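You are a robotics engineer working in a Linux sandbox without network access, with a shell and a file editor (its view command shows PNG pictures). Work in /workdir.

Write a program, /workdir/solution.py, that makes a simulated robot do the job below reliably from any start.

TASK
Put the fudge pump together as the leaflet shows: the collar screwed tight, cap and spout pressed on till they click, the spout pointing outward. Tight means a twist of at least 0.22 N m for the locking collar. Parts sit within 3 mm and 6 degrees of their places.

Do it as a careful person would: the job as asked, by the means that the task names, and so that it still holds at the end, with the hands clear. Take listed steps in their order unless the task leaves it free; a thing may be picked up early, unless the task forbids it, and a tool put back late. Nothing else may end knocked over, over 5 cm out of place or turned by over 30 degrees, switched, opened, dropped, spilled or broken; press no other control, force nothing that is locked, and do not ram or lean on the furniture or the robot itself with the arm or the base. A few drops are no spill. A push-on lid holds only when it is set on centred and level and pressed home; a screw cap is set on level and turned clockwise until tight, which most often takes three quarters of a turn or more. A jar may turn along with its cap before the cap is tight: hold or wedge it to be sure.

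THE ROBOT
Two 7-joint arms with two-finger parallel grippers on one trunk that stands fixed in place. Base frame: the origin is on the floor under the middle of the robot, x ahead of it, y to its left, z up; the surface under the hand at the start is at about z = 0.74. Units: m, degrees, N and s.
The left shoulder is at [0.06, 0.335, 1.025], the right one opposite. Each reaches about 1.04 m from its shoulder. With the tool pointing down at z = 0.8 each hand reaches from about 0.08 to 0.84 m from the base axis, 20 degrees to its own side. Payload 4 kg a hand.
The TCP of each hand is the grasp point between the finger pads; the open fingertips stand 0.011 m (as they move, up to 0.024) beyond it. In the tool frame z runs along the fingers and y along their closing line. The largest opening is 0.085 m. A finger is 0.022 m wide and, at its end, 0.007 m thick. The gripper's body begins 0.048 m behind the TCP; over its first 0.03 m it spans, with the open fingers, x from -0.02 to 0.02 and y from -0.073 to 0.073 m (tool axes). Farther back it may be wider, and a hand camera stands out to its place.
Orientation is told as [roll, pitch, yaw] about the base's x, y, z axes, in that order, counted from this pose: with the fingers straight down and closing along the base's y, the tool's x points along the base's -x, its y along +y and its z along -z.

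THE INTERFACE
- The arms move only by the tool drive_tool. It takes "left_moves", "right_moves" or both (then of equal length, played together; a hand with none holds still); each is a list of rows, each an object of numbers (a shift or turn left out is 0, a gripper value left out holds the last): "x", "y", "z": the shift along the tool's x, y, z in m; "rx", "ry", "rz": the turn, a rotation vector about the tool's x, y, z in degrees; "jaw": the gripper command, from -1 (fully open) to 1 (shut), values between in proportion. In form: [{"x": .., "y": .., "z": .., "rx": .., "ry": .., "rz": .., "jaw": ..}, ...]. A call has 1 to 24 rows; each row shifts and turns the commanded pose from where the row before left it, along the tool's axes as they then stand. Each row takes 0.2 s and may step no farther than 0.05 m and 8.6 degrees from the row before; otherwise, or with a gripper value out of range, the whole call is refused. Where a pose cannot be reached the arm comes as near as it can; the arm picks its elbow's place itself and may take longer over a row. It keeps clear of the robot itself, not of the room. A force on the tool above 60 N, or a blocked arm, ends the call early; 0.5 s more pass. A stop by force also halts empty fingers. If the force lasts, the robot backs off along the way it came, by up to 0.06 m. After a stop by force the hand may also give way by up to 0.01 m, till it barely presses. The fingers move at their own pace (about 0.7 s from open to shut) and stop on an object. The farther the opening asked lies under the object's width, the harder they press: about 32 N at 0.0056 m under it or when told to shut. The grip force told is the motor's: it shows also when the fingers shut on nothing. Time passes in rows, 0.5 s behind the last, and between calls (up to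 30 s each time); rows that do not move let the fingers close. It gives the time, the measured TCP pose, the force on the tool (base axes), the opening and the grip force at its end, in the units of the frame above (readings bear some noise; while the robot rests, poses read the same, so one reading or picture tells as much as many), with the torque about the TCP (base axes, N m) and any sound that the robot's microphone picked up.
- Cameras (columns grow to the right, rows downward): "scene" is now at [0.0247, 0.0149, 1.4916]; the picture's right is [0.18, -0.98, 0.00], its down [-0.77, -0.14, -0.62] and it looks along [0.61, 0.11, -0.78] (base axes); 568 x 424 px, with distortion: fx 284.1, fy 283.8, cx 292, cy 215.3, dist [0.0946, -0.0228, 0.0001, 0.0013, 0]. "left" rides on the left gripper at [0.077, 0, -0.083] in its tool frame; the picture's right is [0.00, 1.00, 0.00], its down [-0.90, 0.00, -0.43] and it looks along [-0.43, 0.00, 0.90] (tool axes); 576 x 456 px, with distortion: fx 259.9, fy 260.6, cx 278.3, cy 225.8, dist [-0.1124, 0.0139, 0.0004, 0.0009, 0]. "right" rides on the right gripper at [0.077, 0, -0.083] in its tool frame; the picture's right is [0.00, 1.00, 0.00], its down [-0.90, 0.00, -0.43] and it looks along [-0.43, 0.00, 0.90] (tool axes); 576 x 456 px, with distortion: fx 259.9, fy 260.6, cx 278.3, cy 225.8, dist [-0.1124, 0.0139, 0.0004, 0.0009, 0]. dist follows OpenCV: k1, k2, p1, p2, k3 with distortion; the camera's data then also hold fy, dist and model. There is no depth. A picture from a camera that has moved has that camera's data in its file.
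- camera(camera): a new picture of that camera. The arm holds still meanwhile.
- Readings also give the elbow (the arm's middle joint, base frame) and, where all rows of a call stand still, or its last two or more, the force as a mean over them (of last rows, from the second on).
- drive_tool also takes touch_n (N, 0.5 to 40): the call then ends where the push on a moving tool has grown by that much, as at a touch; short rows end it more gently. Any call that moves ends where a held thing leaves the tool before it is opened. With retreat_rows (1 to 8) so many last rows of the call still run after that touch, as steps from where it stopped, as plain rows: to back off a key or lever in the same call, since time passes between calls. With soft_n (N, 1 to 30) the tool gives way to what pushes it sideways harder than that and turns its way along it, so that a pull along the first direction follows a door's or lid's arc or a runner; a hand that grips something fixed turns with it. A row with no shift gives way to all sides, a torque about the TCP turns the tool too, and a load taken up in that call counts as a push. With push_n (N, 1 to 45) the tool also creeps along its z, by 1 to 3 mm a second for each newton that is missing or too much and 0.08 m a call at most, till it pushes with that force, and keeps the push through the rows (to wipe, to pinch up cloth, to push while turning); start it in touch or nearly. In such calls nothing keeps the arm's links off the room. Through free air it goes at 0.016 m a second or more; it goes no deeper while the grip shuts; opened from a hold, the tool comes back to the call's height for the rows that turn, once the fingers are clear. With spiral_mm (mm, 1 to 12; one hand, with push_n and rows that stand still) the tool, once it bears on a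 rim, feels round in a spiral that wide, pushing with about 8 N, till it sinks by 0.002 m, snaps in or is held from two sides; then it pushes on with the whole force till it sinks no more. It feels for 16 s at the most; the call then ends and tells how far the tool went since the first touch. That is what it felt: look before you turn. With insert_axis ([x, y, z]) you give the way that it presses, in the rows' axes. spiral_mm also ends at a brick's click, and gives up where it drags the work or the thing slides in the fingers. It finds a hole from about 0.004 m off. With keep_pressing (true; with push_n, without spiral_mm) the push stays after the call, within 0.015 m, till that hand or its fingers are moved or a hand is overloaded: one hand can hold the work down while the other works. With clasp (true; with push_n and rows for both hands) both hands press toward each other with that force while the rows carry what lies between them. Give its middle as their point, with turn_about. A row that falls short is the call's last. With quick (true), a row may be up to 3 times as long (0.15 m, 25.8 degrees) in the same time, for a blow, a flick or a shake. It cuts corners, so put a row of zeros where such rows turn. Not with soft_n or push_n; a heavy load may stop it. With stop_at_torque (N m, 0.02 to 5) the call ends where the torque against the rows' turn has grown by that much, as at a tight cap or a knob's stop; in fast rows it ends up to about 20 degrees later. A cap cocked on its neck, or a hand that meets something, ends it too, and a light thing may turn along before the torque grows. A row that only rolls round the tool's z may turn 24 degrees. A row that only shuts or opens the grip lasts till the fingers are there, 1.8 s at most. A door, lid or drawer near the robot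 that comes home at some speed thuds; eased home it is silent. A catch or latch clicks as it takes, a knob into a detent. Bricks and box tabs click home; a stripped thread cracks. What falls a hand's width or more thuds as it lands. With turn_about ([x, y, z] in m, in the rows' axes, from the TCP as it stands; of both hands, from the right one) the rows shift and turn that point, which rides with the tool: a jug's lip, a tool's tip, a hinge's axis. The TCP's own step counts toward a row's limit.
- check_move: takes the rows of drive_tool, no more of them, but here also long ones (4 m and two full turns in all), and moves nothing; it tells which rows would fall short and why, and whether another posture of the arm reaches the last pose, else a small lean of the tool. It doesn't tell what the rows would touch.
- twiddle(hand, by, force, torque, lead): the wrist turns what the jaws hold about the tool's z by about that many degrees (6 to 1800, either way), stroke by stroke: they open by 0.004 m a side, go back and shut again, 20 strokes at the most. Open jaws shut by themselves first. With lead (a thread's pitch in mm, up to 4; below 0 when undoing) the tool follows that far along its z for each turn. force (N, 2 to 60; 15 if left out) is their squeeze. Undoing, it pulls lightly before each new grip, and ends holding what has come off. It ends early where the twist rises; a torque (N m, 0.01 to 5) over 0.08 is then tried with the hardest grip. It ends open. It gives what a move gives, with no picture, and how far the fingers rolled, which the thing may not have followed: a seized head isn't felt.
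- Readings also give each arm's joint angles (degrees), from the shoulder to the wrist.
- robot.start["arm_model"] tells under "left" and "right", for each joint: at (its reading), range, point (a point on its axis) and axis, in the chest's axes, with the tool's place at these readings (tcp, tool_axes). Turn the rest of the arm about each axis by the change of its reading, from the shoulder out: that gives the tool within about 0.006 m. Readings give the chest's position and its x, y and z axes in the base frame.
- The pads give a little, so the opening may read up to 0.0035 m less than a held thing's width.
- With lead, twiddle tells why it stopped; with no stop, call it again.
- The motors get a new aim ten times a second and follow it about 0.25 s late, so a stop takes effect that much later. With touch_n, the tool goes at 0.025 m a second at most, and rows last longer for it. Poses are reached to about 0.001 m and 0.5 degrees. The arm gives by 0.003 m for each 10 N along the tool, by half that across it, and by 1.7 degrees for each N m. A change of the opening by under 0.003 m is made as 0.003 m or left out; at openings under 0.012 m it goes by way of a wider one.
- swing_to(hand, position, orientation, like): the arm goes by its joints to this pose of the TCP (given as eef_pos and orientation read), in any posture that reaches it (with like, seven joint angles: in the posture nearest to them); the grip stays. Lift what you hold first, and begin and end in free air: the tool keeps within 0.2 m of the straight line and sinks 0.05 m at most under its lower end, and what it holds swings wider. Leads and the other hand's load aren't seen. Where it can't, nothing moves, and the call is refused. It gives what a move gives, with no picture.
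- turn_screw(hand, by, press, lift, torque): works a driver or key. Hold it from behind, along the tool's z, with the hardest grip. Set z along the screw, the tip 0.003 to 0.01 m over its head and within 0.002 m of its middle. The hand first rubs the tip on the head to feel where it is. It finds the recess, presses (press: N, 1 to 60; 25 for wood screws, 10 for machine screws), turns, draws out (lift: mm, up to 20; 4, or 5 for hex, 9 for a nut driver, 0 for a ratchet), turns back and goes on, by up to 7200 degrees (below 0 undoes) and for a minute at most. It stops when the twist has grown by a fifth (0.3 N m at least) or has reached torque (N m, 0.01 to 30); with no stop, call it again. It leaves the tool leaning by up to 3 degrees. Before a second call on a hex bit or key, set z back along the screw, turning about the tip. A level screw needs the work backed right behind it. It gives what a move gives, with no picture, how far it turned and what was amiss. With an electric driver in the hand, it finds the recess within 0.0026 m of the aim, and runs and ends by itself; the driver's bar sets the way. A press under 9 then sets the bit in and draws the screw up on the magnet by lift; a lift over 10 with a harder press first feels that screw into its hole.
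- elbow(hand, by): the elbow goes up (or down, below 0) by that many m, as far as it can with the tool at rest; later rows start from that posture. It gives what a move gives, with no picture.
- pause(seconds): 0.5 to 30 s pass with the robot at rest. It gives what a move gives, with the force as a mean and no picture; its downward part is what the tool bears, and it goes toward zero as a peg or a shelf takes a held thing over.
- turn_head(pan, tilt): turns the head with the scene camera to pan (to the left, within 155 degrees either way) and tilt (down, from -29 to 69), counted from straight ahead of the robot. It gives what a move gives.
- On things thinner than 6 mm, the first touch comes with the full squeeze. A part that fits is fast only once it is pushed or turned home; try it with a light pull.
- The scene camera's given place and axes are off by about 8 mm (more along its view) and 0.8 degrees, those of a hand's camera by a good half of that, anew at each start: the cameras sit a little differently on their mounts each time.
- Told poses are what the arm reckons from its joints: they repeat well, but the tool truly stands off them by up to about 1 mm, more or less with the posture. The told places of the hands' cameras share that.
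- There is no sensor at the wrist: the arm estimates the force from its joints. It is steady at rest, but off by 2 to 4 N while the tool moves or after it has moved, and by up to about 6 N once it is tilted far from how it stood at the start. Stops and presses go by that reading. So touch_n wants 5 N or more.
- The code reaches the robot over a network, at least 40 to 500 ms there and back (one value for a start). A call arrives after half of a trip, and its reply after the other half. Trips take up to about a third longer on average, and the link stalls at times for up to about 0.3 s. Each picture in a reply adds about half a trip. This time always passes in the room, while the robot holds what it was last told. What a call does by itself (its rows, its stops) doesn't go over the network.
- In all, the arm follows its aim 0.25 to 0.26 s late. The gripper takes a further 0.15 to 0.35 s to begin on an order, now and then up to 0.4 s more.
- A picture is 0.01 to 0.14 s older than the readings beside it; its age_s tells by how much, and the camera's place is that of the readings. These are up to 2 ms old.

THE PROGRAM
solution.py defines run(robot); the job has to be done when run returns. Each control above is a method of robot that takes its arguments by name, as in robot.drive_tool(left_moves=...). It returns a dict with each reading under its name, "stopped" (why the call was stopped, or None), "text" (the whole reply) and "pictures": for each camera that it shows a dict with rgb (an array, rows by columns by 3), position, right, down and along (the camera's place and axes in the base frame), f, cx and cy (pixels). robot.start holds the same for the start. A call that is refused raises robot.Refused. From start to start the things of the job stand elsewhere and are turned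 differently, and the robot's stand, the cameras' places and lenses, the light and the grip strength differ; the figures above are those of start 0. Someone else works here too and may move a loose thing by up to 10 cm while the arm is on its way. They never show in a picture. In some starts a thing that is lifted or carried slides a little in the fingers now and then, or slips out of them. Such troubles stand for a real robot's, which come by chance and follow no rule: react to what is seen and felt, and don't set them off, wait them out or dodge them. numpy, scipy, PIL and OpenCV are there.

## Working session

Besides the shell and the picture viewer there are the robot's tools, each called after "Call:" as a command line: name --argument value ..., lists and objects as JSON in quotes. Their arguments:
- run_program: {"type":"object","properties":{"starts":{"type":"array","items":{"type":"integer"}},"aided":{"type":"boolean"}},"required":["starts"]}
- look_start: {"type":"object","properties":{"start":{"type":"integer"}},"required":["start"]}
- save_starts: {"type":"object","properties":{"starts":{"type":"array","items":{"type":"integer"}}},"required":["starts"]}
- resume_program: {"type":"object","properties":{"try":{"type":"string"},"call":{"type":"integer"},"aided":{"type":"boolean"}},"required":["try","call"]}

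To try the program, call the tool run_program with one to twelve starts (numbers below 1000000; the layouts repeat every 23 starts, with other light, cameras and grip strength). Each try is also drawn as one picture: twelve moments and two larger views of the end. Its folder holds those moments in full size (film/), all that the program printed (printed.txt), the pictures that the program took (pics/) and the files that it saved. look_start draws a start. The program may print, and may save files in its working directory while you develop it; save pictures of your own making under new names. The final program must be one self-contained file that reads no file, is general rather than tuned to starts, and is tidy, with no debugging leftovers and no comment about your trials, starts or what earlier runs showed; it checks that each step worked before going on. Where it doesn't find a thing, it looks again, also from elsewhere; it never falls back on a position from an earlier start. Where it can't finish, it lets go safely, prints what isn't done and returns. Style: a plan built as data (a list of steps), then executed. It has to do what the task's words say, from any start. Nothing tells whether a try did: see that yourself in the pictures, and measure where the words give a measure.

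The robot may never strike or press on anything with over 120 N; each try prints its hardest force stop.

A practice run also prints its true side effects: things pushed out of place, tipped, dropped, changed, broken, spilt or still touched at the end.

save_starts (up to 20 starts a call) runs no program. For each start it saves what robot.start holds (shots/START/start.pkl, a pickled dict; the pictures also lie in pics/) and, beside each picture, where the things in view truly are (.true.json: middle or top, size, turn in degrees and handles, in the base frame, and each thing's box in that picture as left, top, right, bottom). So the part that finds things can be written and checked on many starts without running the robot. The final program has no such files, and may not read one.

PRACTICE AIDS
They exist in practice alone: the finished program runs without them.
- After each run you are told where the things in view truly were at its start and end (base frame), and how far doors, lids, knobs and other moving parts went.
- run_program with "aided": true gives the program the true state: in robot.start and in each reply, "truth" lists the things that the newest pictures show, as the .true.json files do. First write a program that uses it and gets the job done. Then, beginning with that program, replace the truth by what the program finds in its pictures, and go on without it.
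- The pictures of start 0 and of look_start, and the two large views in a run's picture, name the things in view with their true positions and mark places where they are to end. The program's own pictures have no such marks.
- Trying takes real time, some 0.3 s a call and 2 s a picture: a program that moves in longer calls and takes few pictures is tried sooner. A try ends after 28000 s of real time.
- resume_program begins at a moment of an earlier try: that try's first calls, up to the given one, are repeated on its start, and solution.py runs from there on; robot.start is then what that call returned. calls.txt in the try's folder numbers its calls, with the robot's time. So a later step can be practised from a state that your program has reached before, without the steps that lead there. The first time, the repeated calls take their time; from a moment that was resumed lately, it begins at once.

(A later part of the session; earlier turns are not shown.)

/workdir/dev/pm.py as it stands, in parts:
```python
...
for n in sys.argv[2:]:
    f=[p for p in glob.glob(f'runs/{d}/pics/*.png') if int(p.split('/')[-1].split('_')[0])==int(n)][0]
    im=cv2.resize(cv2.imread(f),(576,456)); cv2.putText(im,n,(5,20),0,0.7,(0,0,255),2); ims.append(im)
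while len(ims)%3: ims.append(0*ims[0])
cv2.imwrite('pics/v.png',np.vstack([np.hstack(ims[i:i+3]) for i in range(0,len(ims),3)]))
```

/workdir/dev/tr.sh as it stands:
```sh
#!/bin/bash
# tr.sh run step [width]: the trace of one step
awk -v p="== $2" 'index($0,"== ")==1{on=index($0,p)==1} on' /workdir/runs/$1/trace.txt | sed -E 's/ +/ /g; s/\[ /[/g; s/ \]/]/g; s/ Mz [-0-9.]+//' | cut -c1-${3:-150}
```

```bash
cd /workdir && cat src/10_shapes.py
```

```text
# ---------------------------------------------------------------- what the things look like

class Shape:
    """Solids and visible edges of a rigid thing in its own frame. The builders take millimetres.

    An edge sample is a point, a tangent and a radius: with a radius, the edge is the outline of a round
    surface about that point and tangent, and so moves with the viewpoint.
    """
    SIGHTS = spread(400)

    def __init__(self, colour="plain", spacing=3.0, sparkle=0.0):
        self.colour, self.spacing, self.sparkle = colour, spacing, sparkle
        self.edges = np.zeros((0, 7))
        self.solids = []
        self.sketches = {}

    def _samples(self, points, tangents, radius=0.0):
        tangents = np.broadcast_to(unit(np.asarray(tangents, float)), points.shape)
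        for signed in {radius, -radius}:
            self.edges = np.r_[self.edges, np.c_[points * MM, tangents, np.full(len(points), signed * MM)]]
        return self

    def solid(self, kind, centre, half, rotation=np.eye(3)):
        self.solids.append((kind, frame(rotation, np.multiply(centre, MM)), np.multiply(half, MM)))
        return self

    def line(self, a, b, radius=0.0):
        a, b = np.asarray(a, float), np.asarray(b, float)
        count = max(1, round(np.linalg.norm(b - a) / self.spacing))
        return self._samples(a + np.outer((np.arange(count) + 0.5) / count, b - a), b - a, radius)

    def rim(self, z, radius, x=0, y=0, wire=0.0):
        spokes = turn(Z, np.linspace(0, 360, max(16, round(6.3 * radius / self.spacing)), endpoint=False)) @ X
        return self._samples(spokes * radius + (x, y, z), np.cross(Z, spokes), wire)

    def drum(self, low, high, radius, x=0, y=0, rims=(0, 1)):
        for end in rims:
            self.rim((low, high)[end], radius, x, y)
        return self.pipe([(x, y, low), (x, y, high)], radius)

    def pipe(self, path, radius):
        path = np.asarray(path, float)
        for a, b in zip(path, path[1:]):
            self.solid("drum", (a + b) / 2, (radius, radius, np.linalg.norm(b - a) / 2), aligned(Z, unit(b - a)))
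            self.line(a, b, radius)
        return self

    def halo(self, z, radius, count):
        return self._samples(np.tile(Z * z, (count, 1)), spread(2 * count)[:count], radius)

    def ball(self, radius, count=24):
        return self.halo(radius, radius, count).solid("ball", Z * radius, (radius,) * 3)

    def coil(self, height, radius, wire, turns):
        wound = np.linspace(0, turns, 24 * turns)
        rise = np.interp(wound, [0.75, turns - 0.75], [wire, height - wire])
        path = turn(Z, 360 * wound) @ X * radius + np.outer(rise, Z)
        self._samples(path, np.gradient(path, axis=0))
        return self.solid("cage", Z * height / 2, (radius + wire, radius + wire, height / 2))

    def block(self, x, y, z):
        corners = [(x[0], y[0], z[1]), (x[1], y[0], z[1]), (x[1], y[1], z[1]), (x[0], y[1], z[1])]
        for a, b in zip(corners, corners[1:] + corners[:1]):
            self.line(a, b)
        return self.solid("block", np.mean([x, y, z], 1), np.ptp([x, y, z], axis=1) / 2)

    def plus(self, other, pose, edges=True):
        """A new shape of this and another; without its edges, the other only hides things."""
        both = Shape(self.colour, self.spacing, self.sparkle)
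        moved = np.c_[carry(pose, other.edges[:, :3]), other.edges[:, 3:6] @ pose[:3, :3].T, other.edges[:, 6]]
        both.edges = np.r_[self.edges, moved] if edges else self.edges
        both.solids = self.solids + [(kind, pose @ place, half) for kind, place, half in other.solids]
        return both

    @cached_property
    def hulls(self):
        """Points that span each solid."""
        disc = np.r_[turn(Z, np.arange(0, 360, 22.5)) @ X, np.zeros((1, 3))]
        forms = {"block": np.array(list(product(np.linspace(-1, 1, 7), repeat=3))), "ball": spread(40)}
        return [carry(place, forms.get(kind, np.r_[disc - Z, disc, disc + Z]) * half)
                for kind, place, half in self.solids]

    @cached_property
    def skin(self):
        return np.concatenate(self.hulls)

    def hides(self, points, eye):
        """Which points lie behind this shape's round solids for an eye."""
        hidden = np.zeros(len(points), bool)
        for kind, place, half in self.solids:
            if kind == "drum":
                start = (points - place[:3, 3]) @ place[:3, :3]
                way = (eye - points) @ place[:3, :3] + 1e-12
                radius, reach = half[0] - 0.4 * MM, half[2] - 0.2 * MM
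                a, b = (way[:, :2] ** 2).sum(1), (start[:, :2] * way[:, :2]).sum(1)
                chord = b * b - a * ((start[:, :2] ** 2).sum(1) - radius ** 2)
                root = np.sqrt(np.maximum(chord, 0))
                ends = np.sort([(-reach - start[:, 2]) / way[:, 2], (reach - start[:, 2]) / way[:, 2]], axis=0)
                entry = np.maximum(np.maximum((-b - root) / a, ends[0]), 0)
                hidden |= (chord > 0) & (entry < np.minimum((root - b) / a, ends[1]))
        return hidden

    def outline(self, eye):
        """Points and tangents of the edges that an eye sees; of a dark thing, only its silhouette."""
        points, tangents, radius = self.edges[:, :3], self.edges[:, 3:6], self.edges[:, 6:]
        sight = eye - points
        across = sight - tangents * (sight * tangents).sum(1, keepdims=True)
        sine = np.minimum(np.abs(radius) / (np.linalg.norm(across, axis=1, keepdims=True) + 1e-9), 1)
        across = unit(across)
        points = points + np.abs(radius) * sine * across + radius * np.sqrt(1 - sine ** 2) * np.cross(tangents, across)
        seen = ~self.hides(points, eye) & (np.abs((unit(sight) * tangents).sum(1)) < 0.95)
        if self.colour == "dark":
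            seen &= ~self.hides(points, 2 * points - eye)
        return points[seen], tangents[seen]

    def seen_from(self, pose, view):
        """A shape that has just the edges that a view shows of this one at a pose."""
        seen = Shape(self.colour)
        seen.edges = np.pad(np.hstack(self.outline((inverse(pose) @ view.pose)[:3, 3])), ((0, 0), (0, 1)))
        return seen

    def sketch(self, eyes, count):
        """For each eye, so many samples of the outline from the nearest stock viewpoint."""
        middle = self.edges[:, :3].mean(0)
        sights, which = np.unique(np.argmax((eyes - middle).astype("f") @ self.SIGHTS.T.astype("f"), 1),
                                  return_inverse=True)
        for sight in sights:
            if (sight, count) not in self.sketches:
                samples = np.hstack(self.outline(middle + 0.25 * self.SIGHTS[sight]))
                samples = samples if len(samples) else self.edges[:, :6]
                self.sketches[sight, count] = samples[np.linspace(0, len(samples) - 1, count).astype(int)].astype("f")
        return np.array([self.sketches[sight, count] for sight in sights])[which]

    def distance(self, points, count=None):
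        """Signed distance from points to the solids, or to the first so many of them."""
        least = np.full(points.shape[:-1], np.inf)
        for kind, place, half in self.solids[:count]:
            local = np.abs((points - place[:3, 3]) @ place[:3, :3])
            if kind == "block":
                beyond = local - half
            elif kind == "ball":
                beyond = np.linalg.norm(local, axis=-1, keepdims=True) - half[0]
            else:
                beyond = np.stack([np.hypot(local[..., 0], local[..., 1]) - half[0], local[..., 2] - half[2]], -1)
            least = np.minimum(least, np.linalg.norm(np.maximum(beyond, 0), axis=-1) + np.minimum(beyond.max(-1), 0))
        return least


def leaflet_shape():
    """A tent card: x runs from the middle of its front foot to the back."""
    sheet = Shape(spacing=10).block((0, 300), (-210, 210), (-2, 0)).line((99, -202, 0), (99, 202, 0))
    columns = ((-202, 8, 290), (-101, 99, 290), (-51, 8, 99), (0, 99, 290), (101, 8, 290), (202, 8, 290))
    for column, low, high in columns:
        sheet.line((low, column, 0), (high, column, 0))
    return Shape().plus(sheet, frame(turn(Y, -62))).solid("block", (167, 0, 132), (2, 210, 135), turn(Y, -11))


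def board_shape(length, width, ribs, studs):
    board = Shape("teal", 8).block((-length / 2, length / 2), (-width / 2, width / 2), (0, 8))
    for x, y, height in ribs:
        board.block(x, y, (8, height))
    for x, y, radius, height in studs:
        board.drum(8, height, radius, x, y, rims=(1,))
    return board


BODY = (Shape(spacing=4).drum(0, 8, 58).drum(8, 96, 21.7, -12, rims=()).drum(96, 100, 27.4, -12)
        .drum(100, 116, 22.2, -12, rims=(1,)).rim(116, 17.4, -12).drum(8, 114, 10.5, 34, rims=(1,)).rim(114, 7.5, 34))
BALL = Shape(sparkle=2).ball(8, 10).halo(12, 4.4, 10).halo(12, 2, 10)    # with the lamps' glint in its upper half
SPRING = Shape(sparkle=0.5).coil(50, 15.7, 1.1, 7).rim(1.1, 15.7, wire=1.8).rim(48.9, 15.7, wire=1.8)
PLUNGER = Shape().drum(0, 18, 16.9).drum(18, 116.5, 5.8, rims=(1,))
COVER = Shape(spacing=5).drum(0, 3, 70, rims=(1,)).rim(3, 22.6, -6.5).rim(3, 11, 39.5).drum(3, 19, 7.3, -54.5)
COLLAR = Shape().drum(0, 19.5, 26.6).drum(19.5, 34, 19.5, rims=(1,)).rim(34, 6.7)
RING = Shape("yellow").drum(0, 14, 13).rim(14, 6.5).rim(0, 6.5)
CAP = Shape("dark").drum(0, 17.5, 11.4, rims=(0,)).drum(17.5, 29, 18.7).solid("drum", (0, 0, 30), (10, 10, 3))
RISER = Shape().drum(0, 21, 14.5).rim(0, 11.3).rim(11, 14.5).pipe([(0, 0, 21), (0, 0, 52)], 5.9)
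SPOUT = (Shape().plus(RISER, frame())
         .pipe([(0, 0, 52), (3.5, 0, 58.7), (10, 0, 62), (42, 0, 63.3), (50, 0, 59.5), (56, 0, 42)], 5.9))
SMALL_BOARD = board_shape(220, 160, [((78, 82), (34, 50), 64)],
                          [(-76, 38, 18, 13), (-8, 42, 4, 15), (46, 42, 9.5, 17), (-72, -48, 9, 14.5),
                           (-24, -48, 7.5, 14.5), (26, -49, 4, 15), (76, -49, 4, 15)])
LARGE_BOARD = board_shape(230, 170, [((-81, -3), (32, 40), 16), ((-81, -3), (-40, -32), 16)],
                          [(75, 43, 22, 22), (75, -43, 10, 20)])
LEAFLET = leaflet_shape()
ROD = Shape(spacing=2).drum(-30, -1.5, 5.8, rims=(1,))
FINISHED = Shape().drum(100, 119, 70, -5.5).drum(119, 138, 27, -12).drum(138, 209, 19, -12)
BARREL, TUBE = -12, 34
NECK_TOP, TUBE_TOP, ROD_TOP = 116, 114, 190


def fingertip(opening):
    """How far the fingertips stand beyond the TCP."""
    return np.interp(opening, [0, 0.02, 0.04, 0.06, OPEN], [0.0241, 0.0242, 0.0225, 0.0189, 0.011])


def hand_pieces(opening):
    """Points on each convex piece of the gripper in the tool frame; the two pads come first."""
    y, tip = opening / 2 / MM, fingertip(opening) / MM
    bend = np.interp(opening, [0, OPEN], [0, 1])
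    knee = np.array([54 + 9 * bend, -62 - 22 * bend])
    profiles = [(11, [(y, tip), (y + 7, tip), (y + 13, tip - 37), (y, tip - 37)]),
                (13.5, [(y + 1, tip - 37), (y + 15, tip - 33), (y + 32, tip - 49), (y + 24, tip - 59)]),
                (19.5, [(y + 1, tip - 41), (y + 14, tip - 41), (20, -79), (6, -73)]),
                (13.5, [(y + 19, tip - 48), (y + 32, tip - 49), knee + (8, 0), knee - (8, 4)]),
                (20, [(0, -48), (24, -48), (37, -78), (0, -78)])]
    pieces = []
    for half, corners in profiles:
        corners = np.array(corners, float)
        spacing = 8 if pieces else 6
        ring = np.concatenate([np.linspace(a, b, int(np.linalg.norm(b - a) / spacing) + 1, endpoint=False)
                               for a, b in zip(corners, np.roll(corners, -1, 0))])
        side = np.array([(x, *point) for x in np.linspace(-half, half, 3 if pieces else 5) for point in ring]) * MM
        pieces += [side, side * (1, -1, 1)]
    return pieces


def hand_spheres(opening):
    """Spheres (centre and radius) that stand for the gripper, its camera and the wrist, with their safety margins."""
    fingers = [np.c_[piece, np.full(len(piece), MM if k < 2 else 2.5 * MM)]
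               for k, piece in enumerate(hand_pieces(opening))]
    wrist = [(0, 0, -110, 42), (0, 0, -150, 47), (0, 0, -200, 50), (0, 0, -255, 52), (77, 12, -94, 24),
             (77, -12, -94, 24), (45, 0, -108, 26), (55, 0, -160, 30), (-48, 0, -112, 26)]
    return np.concatenate(fingers + [np.array(wrist) * MM])


def placed(poses, spheres):
    """Spheres taken along by a stack of poses."""
    centres = carry(poses, spheres[:, :3])
    return np.concatenate([centres, np.broadcast_to(spheres[:, 3:], centres.shape[:-1] + (1,))], -1)
```

```bash
cd /workdir && cat > dev/pi.py <<'EOF'
import sys,glob,cv2,numpy as np
# pi.py RUN scale cols idx...   (idx = order of the camera calls, from 1; a-b ranges)
d=sys.argv[1]; sc=float(sys.argv[2]); cols=int(sys.argv[3]); ims=[]
fs=sorted([p for p in glob.glob(f'runs/{d}/pics/*.png') if not p.split('/')[-1].startswith('000')],key=lambda p:int(p.split('/')[-1].split('_')[0]))
calls=[l.split() for l in open(f'runs/{d}/calls.txt') if 'camera' in l]
idx=[]
for a in sys.argv[4:]:
    idx+=list(range(int(a.split('-')[0]),int(a.split('-')[-1])+1))
for n in idx:
    im=cv2.resize(cv2.imread(fs[n-1]),(int(576*sc),int(456*sc)),interpolation=cv2.INTER_AREA); cv2.putText(im,f'{n} c{calls[n-1][0]} {fs[n-1].split("_")[-1][0]}',(5,16),0,0.5,(0,0,255),2); ims.append(im)
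while len(ims)%cols: ims.append(0*ims[0])
cv2.imwrite('pics/v.png',np.vstack([np.hstack(ims[i:i+cols]) for i in range(0,len(ims),cols)]))
EOF
python dev/pi.py 038_start5009 0.55 5 41-60
```

```text
(no output)
```

View /workdir/pics/v.png

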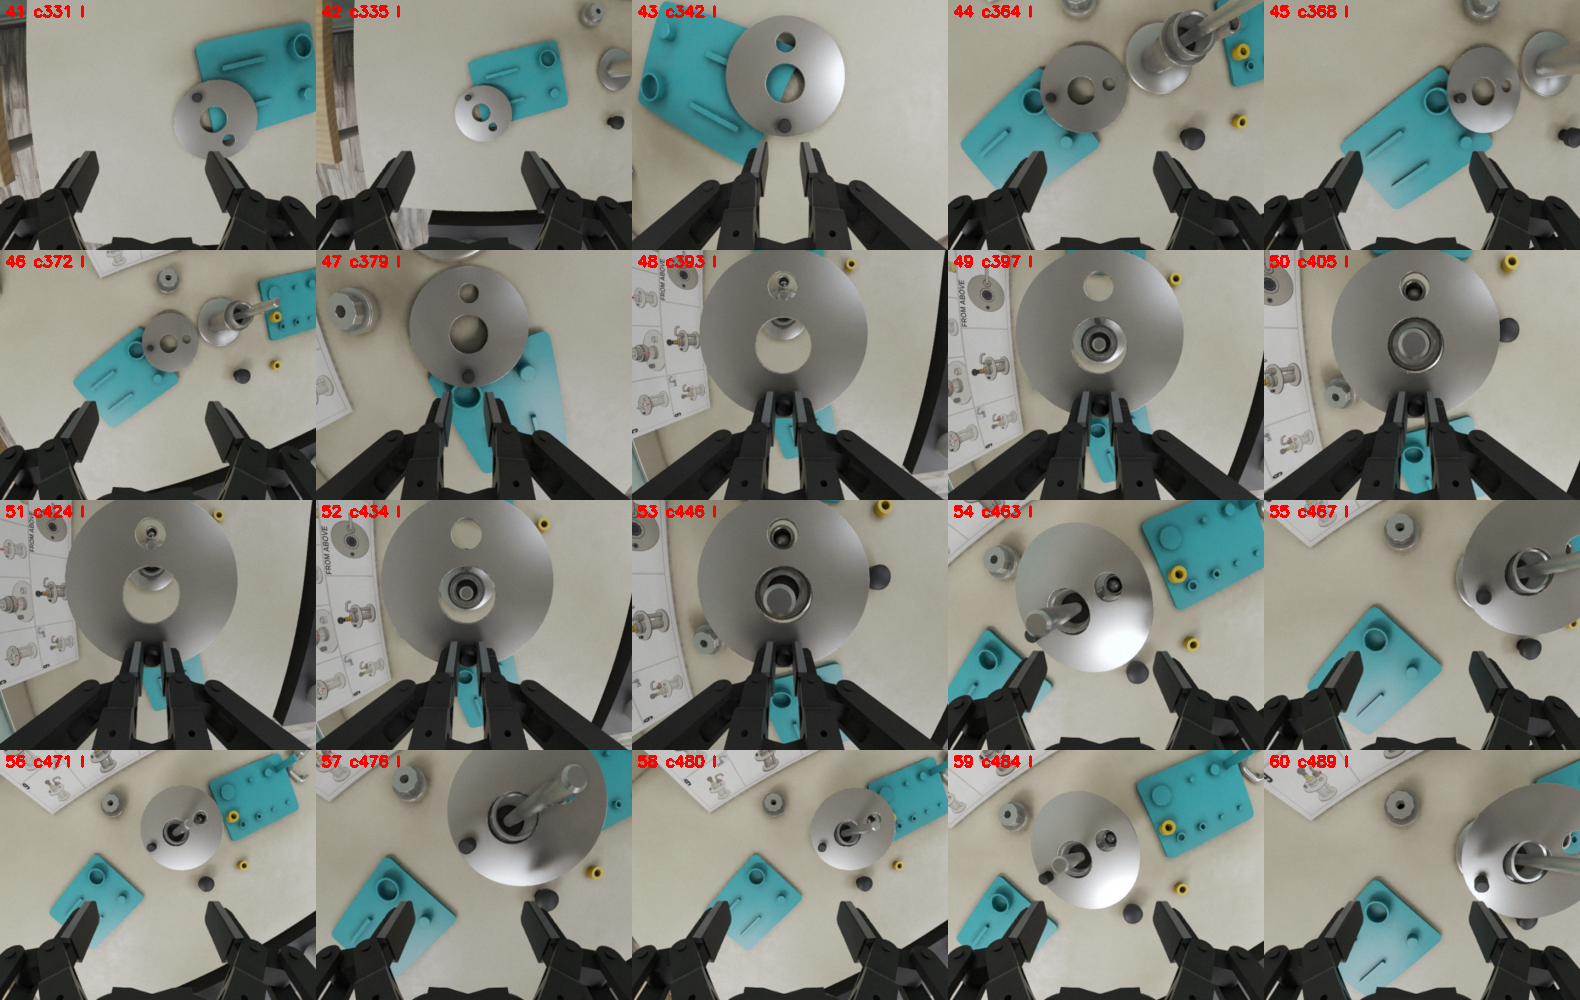

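```bash
cd /workdir && python dev/pi.py 038_start5009 1 3 49 50 52 53 54 57 && cp pics/v.png pics/v1.png; python dev/pi.py 038_start5011 0.55 5 38-57; sed -n 405,463p runs/038_start5009/calls.txt | tr '\n' ';'
```

```text
405 629.2 s camera;406 630.2 s drive_tool;407 631.3 s pause;408 632.1 s drive_tool;409 633.2 s pause;410 634.0 s drive_tool;411 635.1 s pause;412 635.9 s drive_tool;413 637.0 s pause;414 638.4 s drive_tool;415 639.5 s pause;416 640.7 s pause;417 643.5 s drive_tool;418 644.6 s pause;419 646.2 s swing_to;420 647.5 s swing_to;421 648.6 s swing_to;422 649.7 s pause;423 650.8 s pause;424 650.9 s camera;425 652.5 s drive_tool;426 653.7 s pause;427 654.5 s drive_tool;428 655.6 s pause;429 656.5 s drive_tool;430 657.6 s pause;431 658.4 s drive_tool;432 659.5 s pause;433 660.6 s pause;434 660.7 s camera;435 661.7 s drive_tool;436 662.8 s pause;437 663.6 s drive_tool;438 664.7 s pause;439 665.5 s drive_tool;440 666.6 s pause;441 667.4 s drive_tool;442 668.5 s pause;443 669.9 s drive_tool;444 671.0 s pause;445 672.1 s pause;446 672.3 s camera;447 673.4 s drive_tool;448 674.5 s pause;449 677.1 s drive_tool;450 678.2 s pause;451 679.1 s drive_tool;452 680.2 s pause;453 681.4 s drive_tool;454 682.5 s pause;455 684.1 s drive_tool;456 685.2 s pause;457 689.9 s swing_to;458 691.4 s swing_to;459 692.6 s pause;460 694.6 s drive_tool;461 695.7 s pause;462 696.8 s pause;463 696.9 s camera;
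```

View /workdir/pics/v1.png

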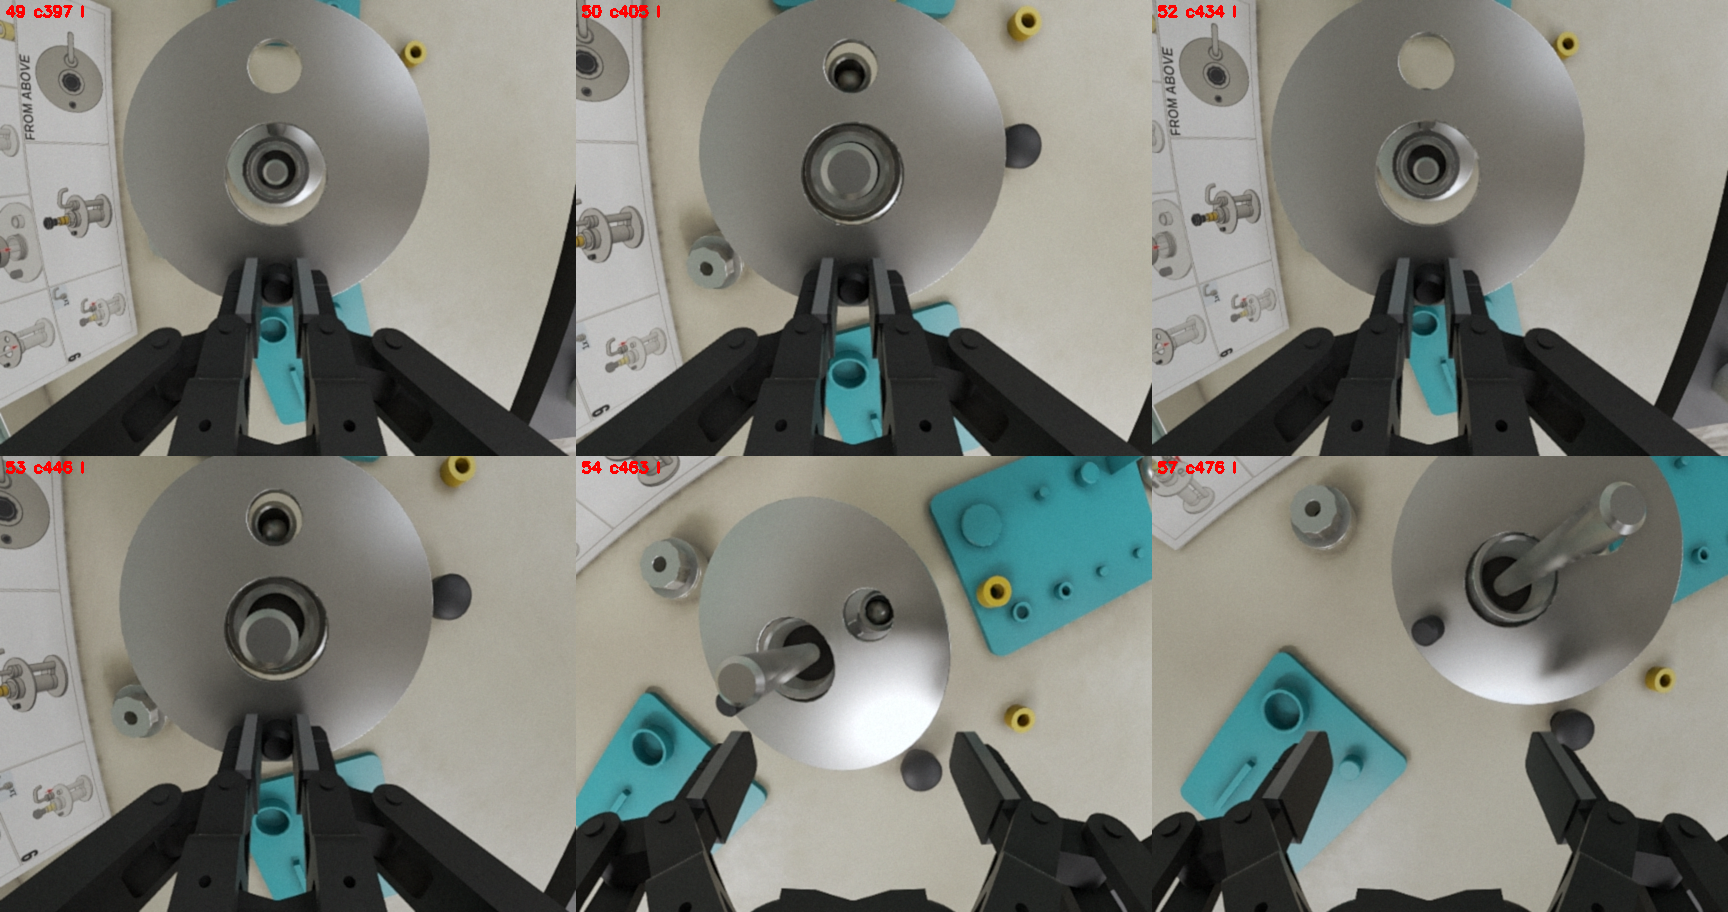

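View /workdir/pics/v.png

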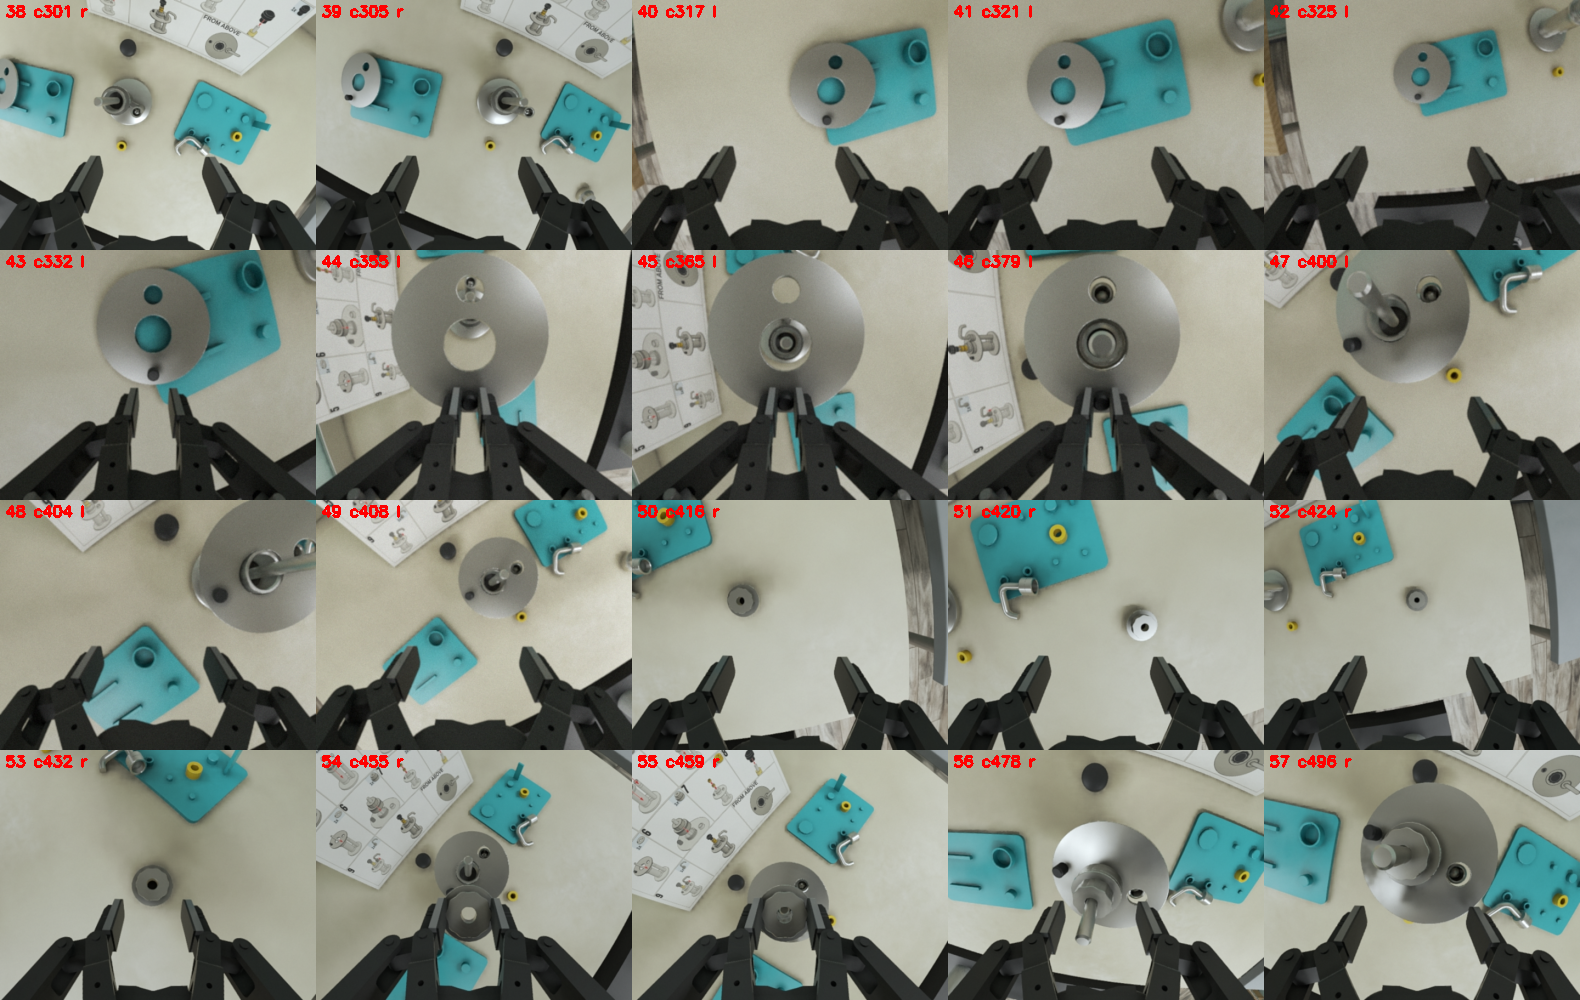

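```bash
cd /workdir && grep -H "cover" runs/03[0-8]*/printed.txt | cut -c6-150 | grep -v "slipped\|left the tool" ; for r in 036_start4013 036_start4019; do dev/tr.sh $r "put the cover" 170 | tail -42; done
```

```text
030_start3001/printed.txt:Not done: put the spring in; put the plunger in; make room round the pump; put the cover on; screw the collar on tight;
032_start3011/printed.txt:Not done: drop the other valve ball in; put the spring in; put the plunger in; make room round the pump; put the cover 
033_start3016/printed.txt:put the cover on: the fingers did not shut on the cover as they should
034_start4000/printed.txt:put the cover on: the cover stopped 16.4 mm short of its seat
034_start4001/printed.txt:put the cover on: the cover is not seen in its place
034_start4001/printed.txt:put the cover on: the fingers did not shut on the cover as they should
034_start4001/printed.txt:put the cover on: the cover is not to be seen
034_start4001/printed.txt:put the cover on: the cover is not to be seen
034_start4001/printed.txt:put the cover on: the cover is not to be seen
034_start4001/printed.txt:put the cover on: the cover is not to be seen
034_start4001/printed.txt:put the cover on: the cover is not to be seen
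034_start4001/printed.txt:put the cover on: the cover is not to be seen
034_start4001/printed.txt:put the cover on: the cover is not to be seen
034_start4001/printed.txt:put the cover on: the cover is not to be seen
034_start4001/printed.txt:Not done: put the cover on; screw the collar on tight; put the first ring on; put the second ring on; press the cap on;
034_start4005/printed.txt:put the cover on: something has been moved
034_start4009/printed.txt:put the cover on: the cover is not seen in its place
036_start4012/printed.txt:Not done: put the plunger in; make room round the pump; put the cover on; screw the collar on tight; put the first ring
036_start4019/printed.txt:put the cover on: the cover stopped 11.2 mm short of its seat
038_start5001/printed.txt:put the cover on: the cover stopped 13.6 mm short of its seat
038_start5009/printed.txt:put the cover on: the cover stopped 16.1 mm short of its seat
038_start5009/printed.txt:put the cover on: the cover is not seen in its place
038_start5009/printed.txt:put the cover on: the fingers did not shut on the cover as they should
038_start5009/printed.txt:put the cover on: the cover is not to be seen
038_start5009/printed.txt:put the cover on: the cover is not to be seen
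038_start5009/printed.txt:put the cover on: the cover is not seen in its place
038_start5009/printed.txt:put the cover on: the fingers did not shut on the cover as they should
038_start5009/printed.txt:put the cover on: the cover is not to be seen
038_start5009/printed.txt:put the cover on: the cover is not to be seen
038_start5009/printed.txt:Not done: put the cover on; screw the collar on tight; put the first ring on; put the second ring on; press the cap on;
 351 picture
 refit cover err [-0.3 0.4 0.1] tilt 8.0/8 yaw 0.5 
 352 t601 l drive 2 {'touch_n': 10} [674.9 279.1 811.1] F [-2.2 -0.3 0.3] w 26.8 
 354 t604 l drive 5 {'touch_n': 8} [676.3 277.7 787.3] F [-0.5 -0.1 1.3] w 26.8 
 356 t607 l drive 1 jaw [676.2 278. 787.5] F [-0.7 0.1 0.8] w 14.8 
 358 t610 l drive 5 [676.5 278.3 837.8] F [0. -0.7 -4.7] w 14.8 
 360 t614 l swing [676.2 278.3 1057.7] F [-0.5 0.6 -4.5] w 14.8 [4 41 2 44 -4 90 -4]
 361 t619 l swing [649.7 54. 1040.3] F [-0.6 0. -2.3] w 14.8 [19 48 -2 35 -10 93 68]
 362 t620 l swing [649.4 54.9 1010.3] F [-0.4 0.3 -2.] w 14.8 [19 48 -2 41 -10 87 69]
 365 picture
 sight_load cover err [0.3 0.8 -0.7] tilt 3.3/4 yaw -0.2 like 0.55 held [48.5 -0. 45.] 15.2 
 366 t625 l drive 4 [648.6 1.2 969.8] F [-0.9 0.8 -1.9] w 14.8 
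 368 t627 l drive 1 [649.8 1.7 969.5] F [-1.1 0.2 -2.1] w 14.8 
 371 picture
 sight_load cover err [0.2 -0.2 0.1] tilt 0.7/1 yaw 0.4 like 0.56 held [48.6 0. 45.5] 15.9 
 372 t631 l drive 1 [649.8 2.9 963.8] F [-0.6 -0.9 -2.3] w 14.8 
 374 t634 l drive 1 [650.6 4. 964.6] F [-0.1 -1.8 -1.8] w 14.8 
 376 t636 l drive 1 [649.3 1.9 964.6] F [-0.4 -0.1 -2.6] w 14.8 
 378 t638 l drive 1 [650. 2.8 964.6] F [-0.8 0. -3.2] w 14.8 
 380 t641 l drive 4 [650.2 3.1 895.3] F [-0.4 -0.7 -1.3] w 14.8 
 383 picture
 sight_load cover err [-0.6 -0.4 -0.3] tilt 0.8/0 yaw 0.3 like 0.62 held [48.6 0. 46.] 16.7 
 384 t645 l drive 1 [649. 3.4 890.4] F [-0.2 -0.2 -1.9] w 14.8 
 386 t648 l drive 1 [650.1 3.2 889.4] F [-1.5 -0.4 -1.8] w 14.8 
 388 t650 l drive 1 [649.9 3.3 889.5] F [-1.9 0.3 -2.1] w 14.8 
 390 t652 l drive 1 [648.8 2.9 889.4] F [-1.1 -1. -1.9] w 14.8 
 392 t656 l drive 9 {'touch_n': 7} [649.8 3.4 870.1] F [-0.2 -0.1 2.4] w 14.8 stopped in row 9 (left): TOUCH 
 above 0.2 
 above 0.2 
 394 t658 l drive 1 [649.9 3.7 872.7] F [-0.3 0.7 -2.] w 14.8 
 above 2.5 
 396 t661 l drive 1 jaw [649.9 3.6 872.8] F [0. -0.2 -1.9] w 26.8 
 398 t664 l drive 5 [649.8 16.4 915.9] F [-0.4 -1.1 -2.7] w 26.8 
 400 t670 l swing [568.9 -36.5 907.2] F [-0.3 0.3 -0.4] w 26.8 [37 40 0 78 2 48 -8]
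 401 t672 l swing [568.8 -36.5 895.1] F [0.6 -2.3 2.2] w 26.8 [37 40 0 78 3 46 -8]
 403 t675 l drive 1 jaw [568.9 -36.6 895.2] F [0.5 -2.3 2.2] w 85.1 
 406 picture
 407 t680 l swing [638.4 85. 895.3] F [-1.9 -0.7 0.] w 85.1 [22 40 0 78 -3 46 10]
 410 picture
 411 t684 l swing [603.9 24. 1010.7] F [-1. 1.1 -0.9] w 85.1 [30 34 1 68 -1 63 1]
 414 picture
 sight_seat cover score 0.65 dz -0.2 yaw 0.5 err [0.1 0.2 0.1] tilt 0.0/0 yaw 0.6 
 359 t561 l drive 1 [650.5 147.3 962.4] F [-2. 0.1 0.7] w 14.8 
 361 t563 l drive 4 [650.4 146.2 893.2] F [-0.7 -0.1 0.7] w 14.8 
 363 t565 l drive 1 [650. 147.7 893.7] F [-0.9 0.5 0.] w 14.8 
 365 t567 l drive 1 [650.7 146.7 893.5] F [-1.1 0.8 0.3] w 14.8 
 368 picture
 sight_load cover err [0.7 -0.2 0.3] tilt 0.2/0 yaw -0.0 like 0.51 held [53.5 -0.3 29.7] 1.1 
 369 t571 l drive 1 [650.8 148.4 889.1] F [-1.1 0.2 0.6] w 14.8 
 371 t573 l drive 1 [651.4 147.2 888.] F [-1.3 0.3 0.] w 14.8 
 373 t575 l drive 1 [650.2 147.3 888.5] F [-1.2 0.4 -0.2] w 14.8 
 375 t577 l drive 1 [651.2 148. 888.7] F [-1.4 0.5 -0.2] w 14.8 
 377 t580 l drive 9 {'touch_n': 7} [651.3 147.6 879.3] F [-0.9 0.8 0.6] w 14.8 stopped in row 6 (left): TOUCH 
 above 11.2 
 above 11.2 
 SETBACK the cover stopped 11.2 mm short of its seat
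 380 t585 l drive 10 [651.4 147.6 979.6] F [-1.2 -0.1 -0.5] w 14.8 
 382 t587 l swing [651. 147.4 1038.4] F [-0.2 0. -1.] w 14.8 [16 47 -2 37 0 96 73]
 383 t588 l swing [651.1 193.6 1037.8] F [-0.6 0.4 -0.4] w 14.8 [12 44 -2 42 0 94 77]
 384 t590 l swing [651.3 193.6 1007.8] F [0.1 0.9 0.6] w 14.8 [12 44 0 48 -2 88 78]
 387 picture
 sight_load cover err [0.4 -0.5 0.6] tilt 2.9/4 yaw 0.1 like 0.48 held [54. 0.6 26.7] -1.7 
 388 t594 l drive 4 [650.5 147.3 966.9] F [-1.3 0.7 0.] w 14.8 
 391 picture
 sight_load cover err [0. 0.1 0.2] tilt 0.3/1 yaw -0.4 like 0.50 held [53.7 0.6 26.7] -2.0 
 392 t597 l drive 1 [650.9 146.3 962.7] F [-1.2 0. 0.] w 14.8 
 394 t600 l drive 4 [651.2 146.5 893.7] F [-1.4 0.2 0.8] w 14.8 
 397 picture
 sight_load cover err [0.2 -0.3 0.6] tilt 0.1/0 yaw -0.1 like 0.50 held [53.9 0.7 26.8] -1.9 
 398 t603 l drive 1 [650.6 146.1 887.7] F [-1.1 0.6 1.8] w 14.8 
 400 t607 l drive 9 {'touch_n': 7} [650.8 146.6 868.7] F [-0.8 0.8 0.5] w 14.8 stopped in row 9 (left): TOUCH 
 above 0.7 
 above 0.7 
 402 t610 l drive 1 jaw [651. 146.9 869.6] F [-0.8 0.8 1.7] w 26.8 
 404 t612 l drive 5 [650. 145.1 914.3] F [-1.1 0.1 1.] w 26.8 
 406 t618 l swing [600.2 164. 906.5] F [-0.6 0.9 1.8] w 26.8 [17 32 0 92 0 41 1]
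 407 t619 l swing [600.6 163.5 894.7] F [-1. 0.9 1.8] w 26.8 [17 33 0 92 0 40 1]
 409 t622 l drive 1 jaw [600.5 163.6 895.] F [-1.1 0.9 2.] w 84.8 
 412 picture
 413 t626 l swing [622. 230.7 1010.3] F [-0.9 -1.2 0.4] w 84.8 [8 27 -1 80 -2 59 10]
 416 picture
 417 t630 l swing [617.6 85.2 970.] F [-1.2 0.6 1.6] w 84.8 [25 34 0 76 2 56 -8]
 420 picture
 sight_seat cover score 0.60 dz 0.1 yaw -1.2 err [-0.2 -0.7 0.7] tilt 0.0/0 yaw -0.7 
```

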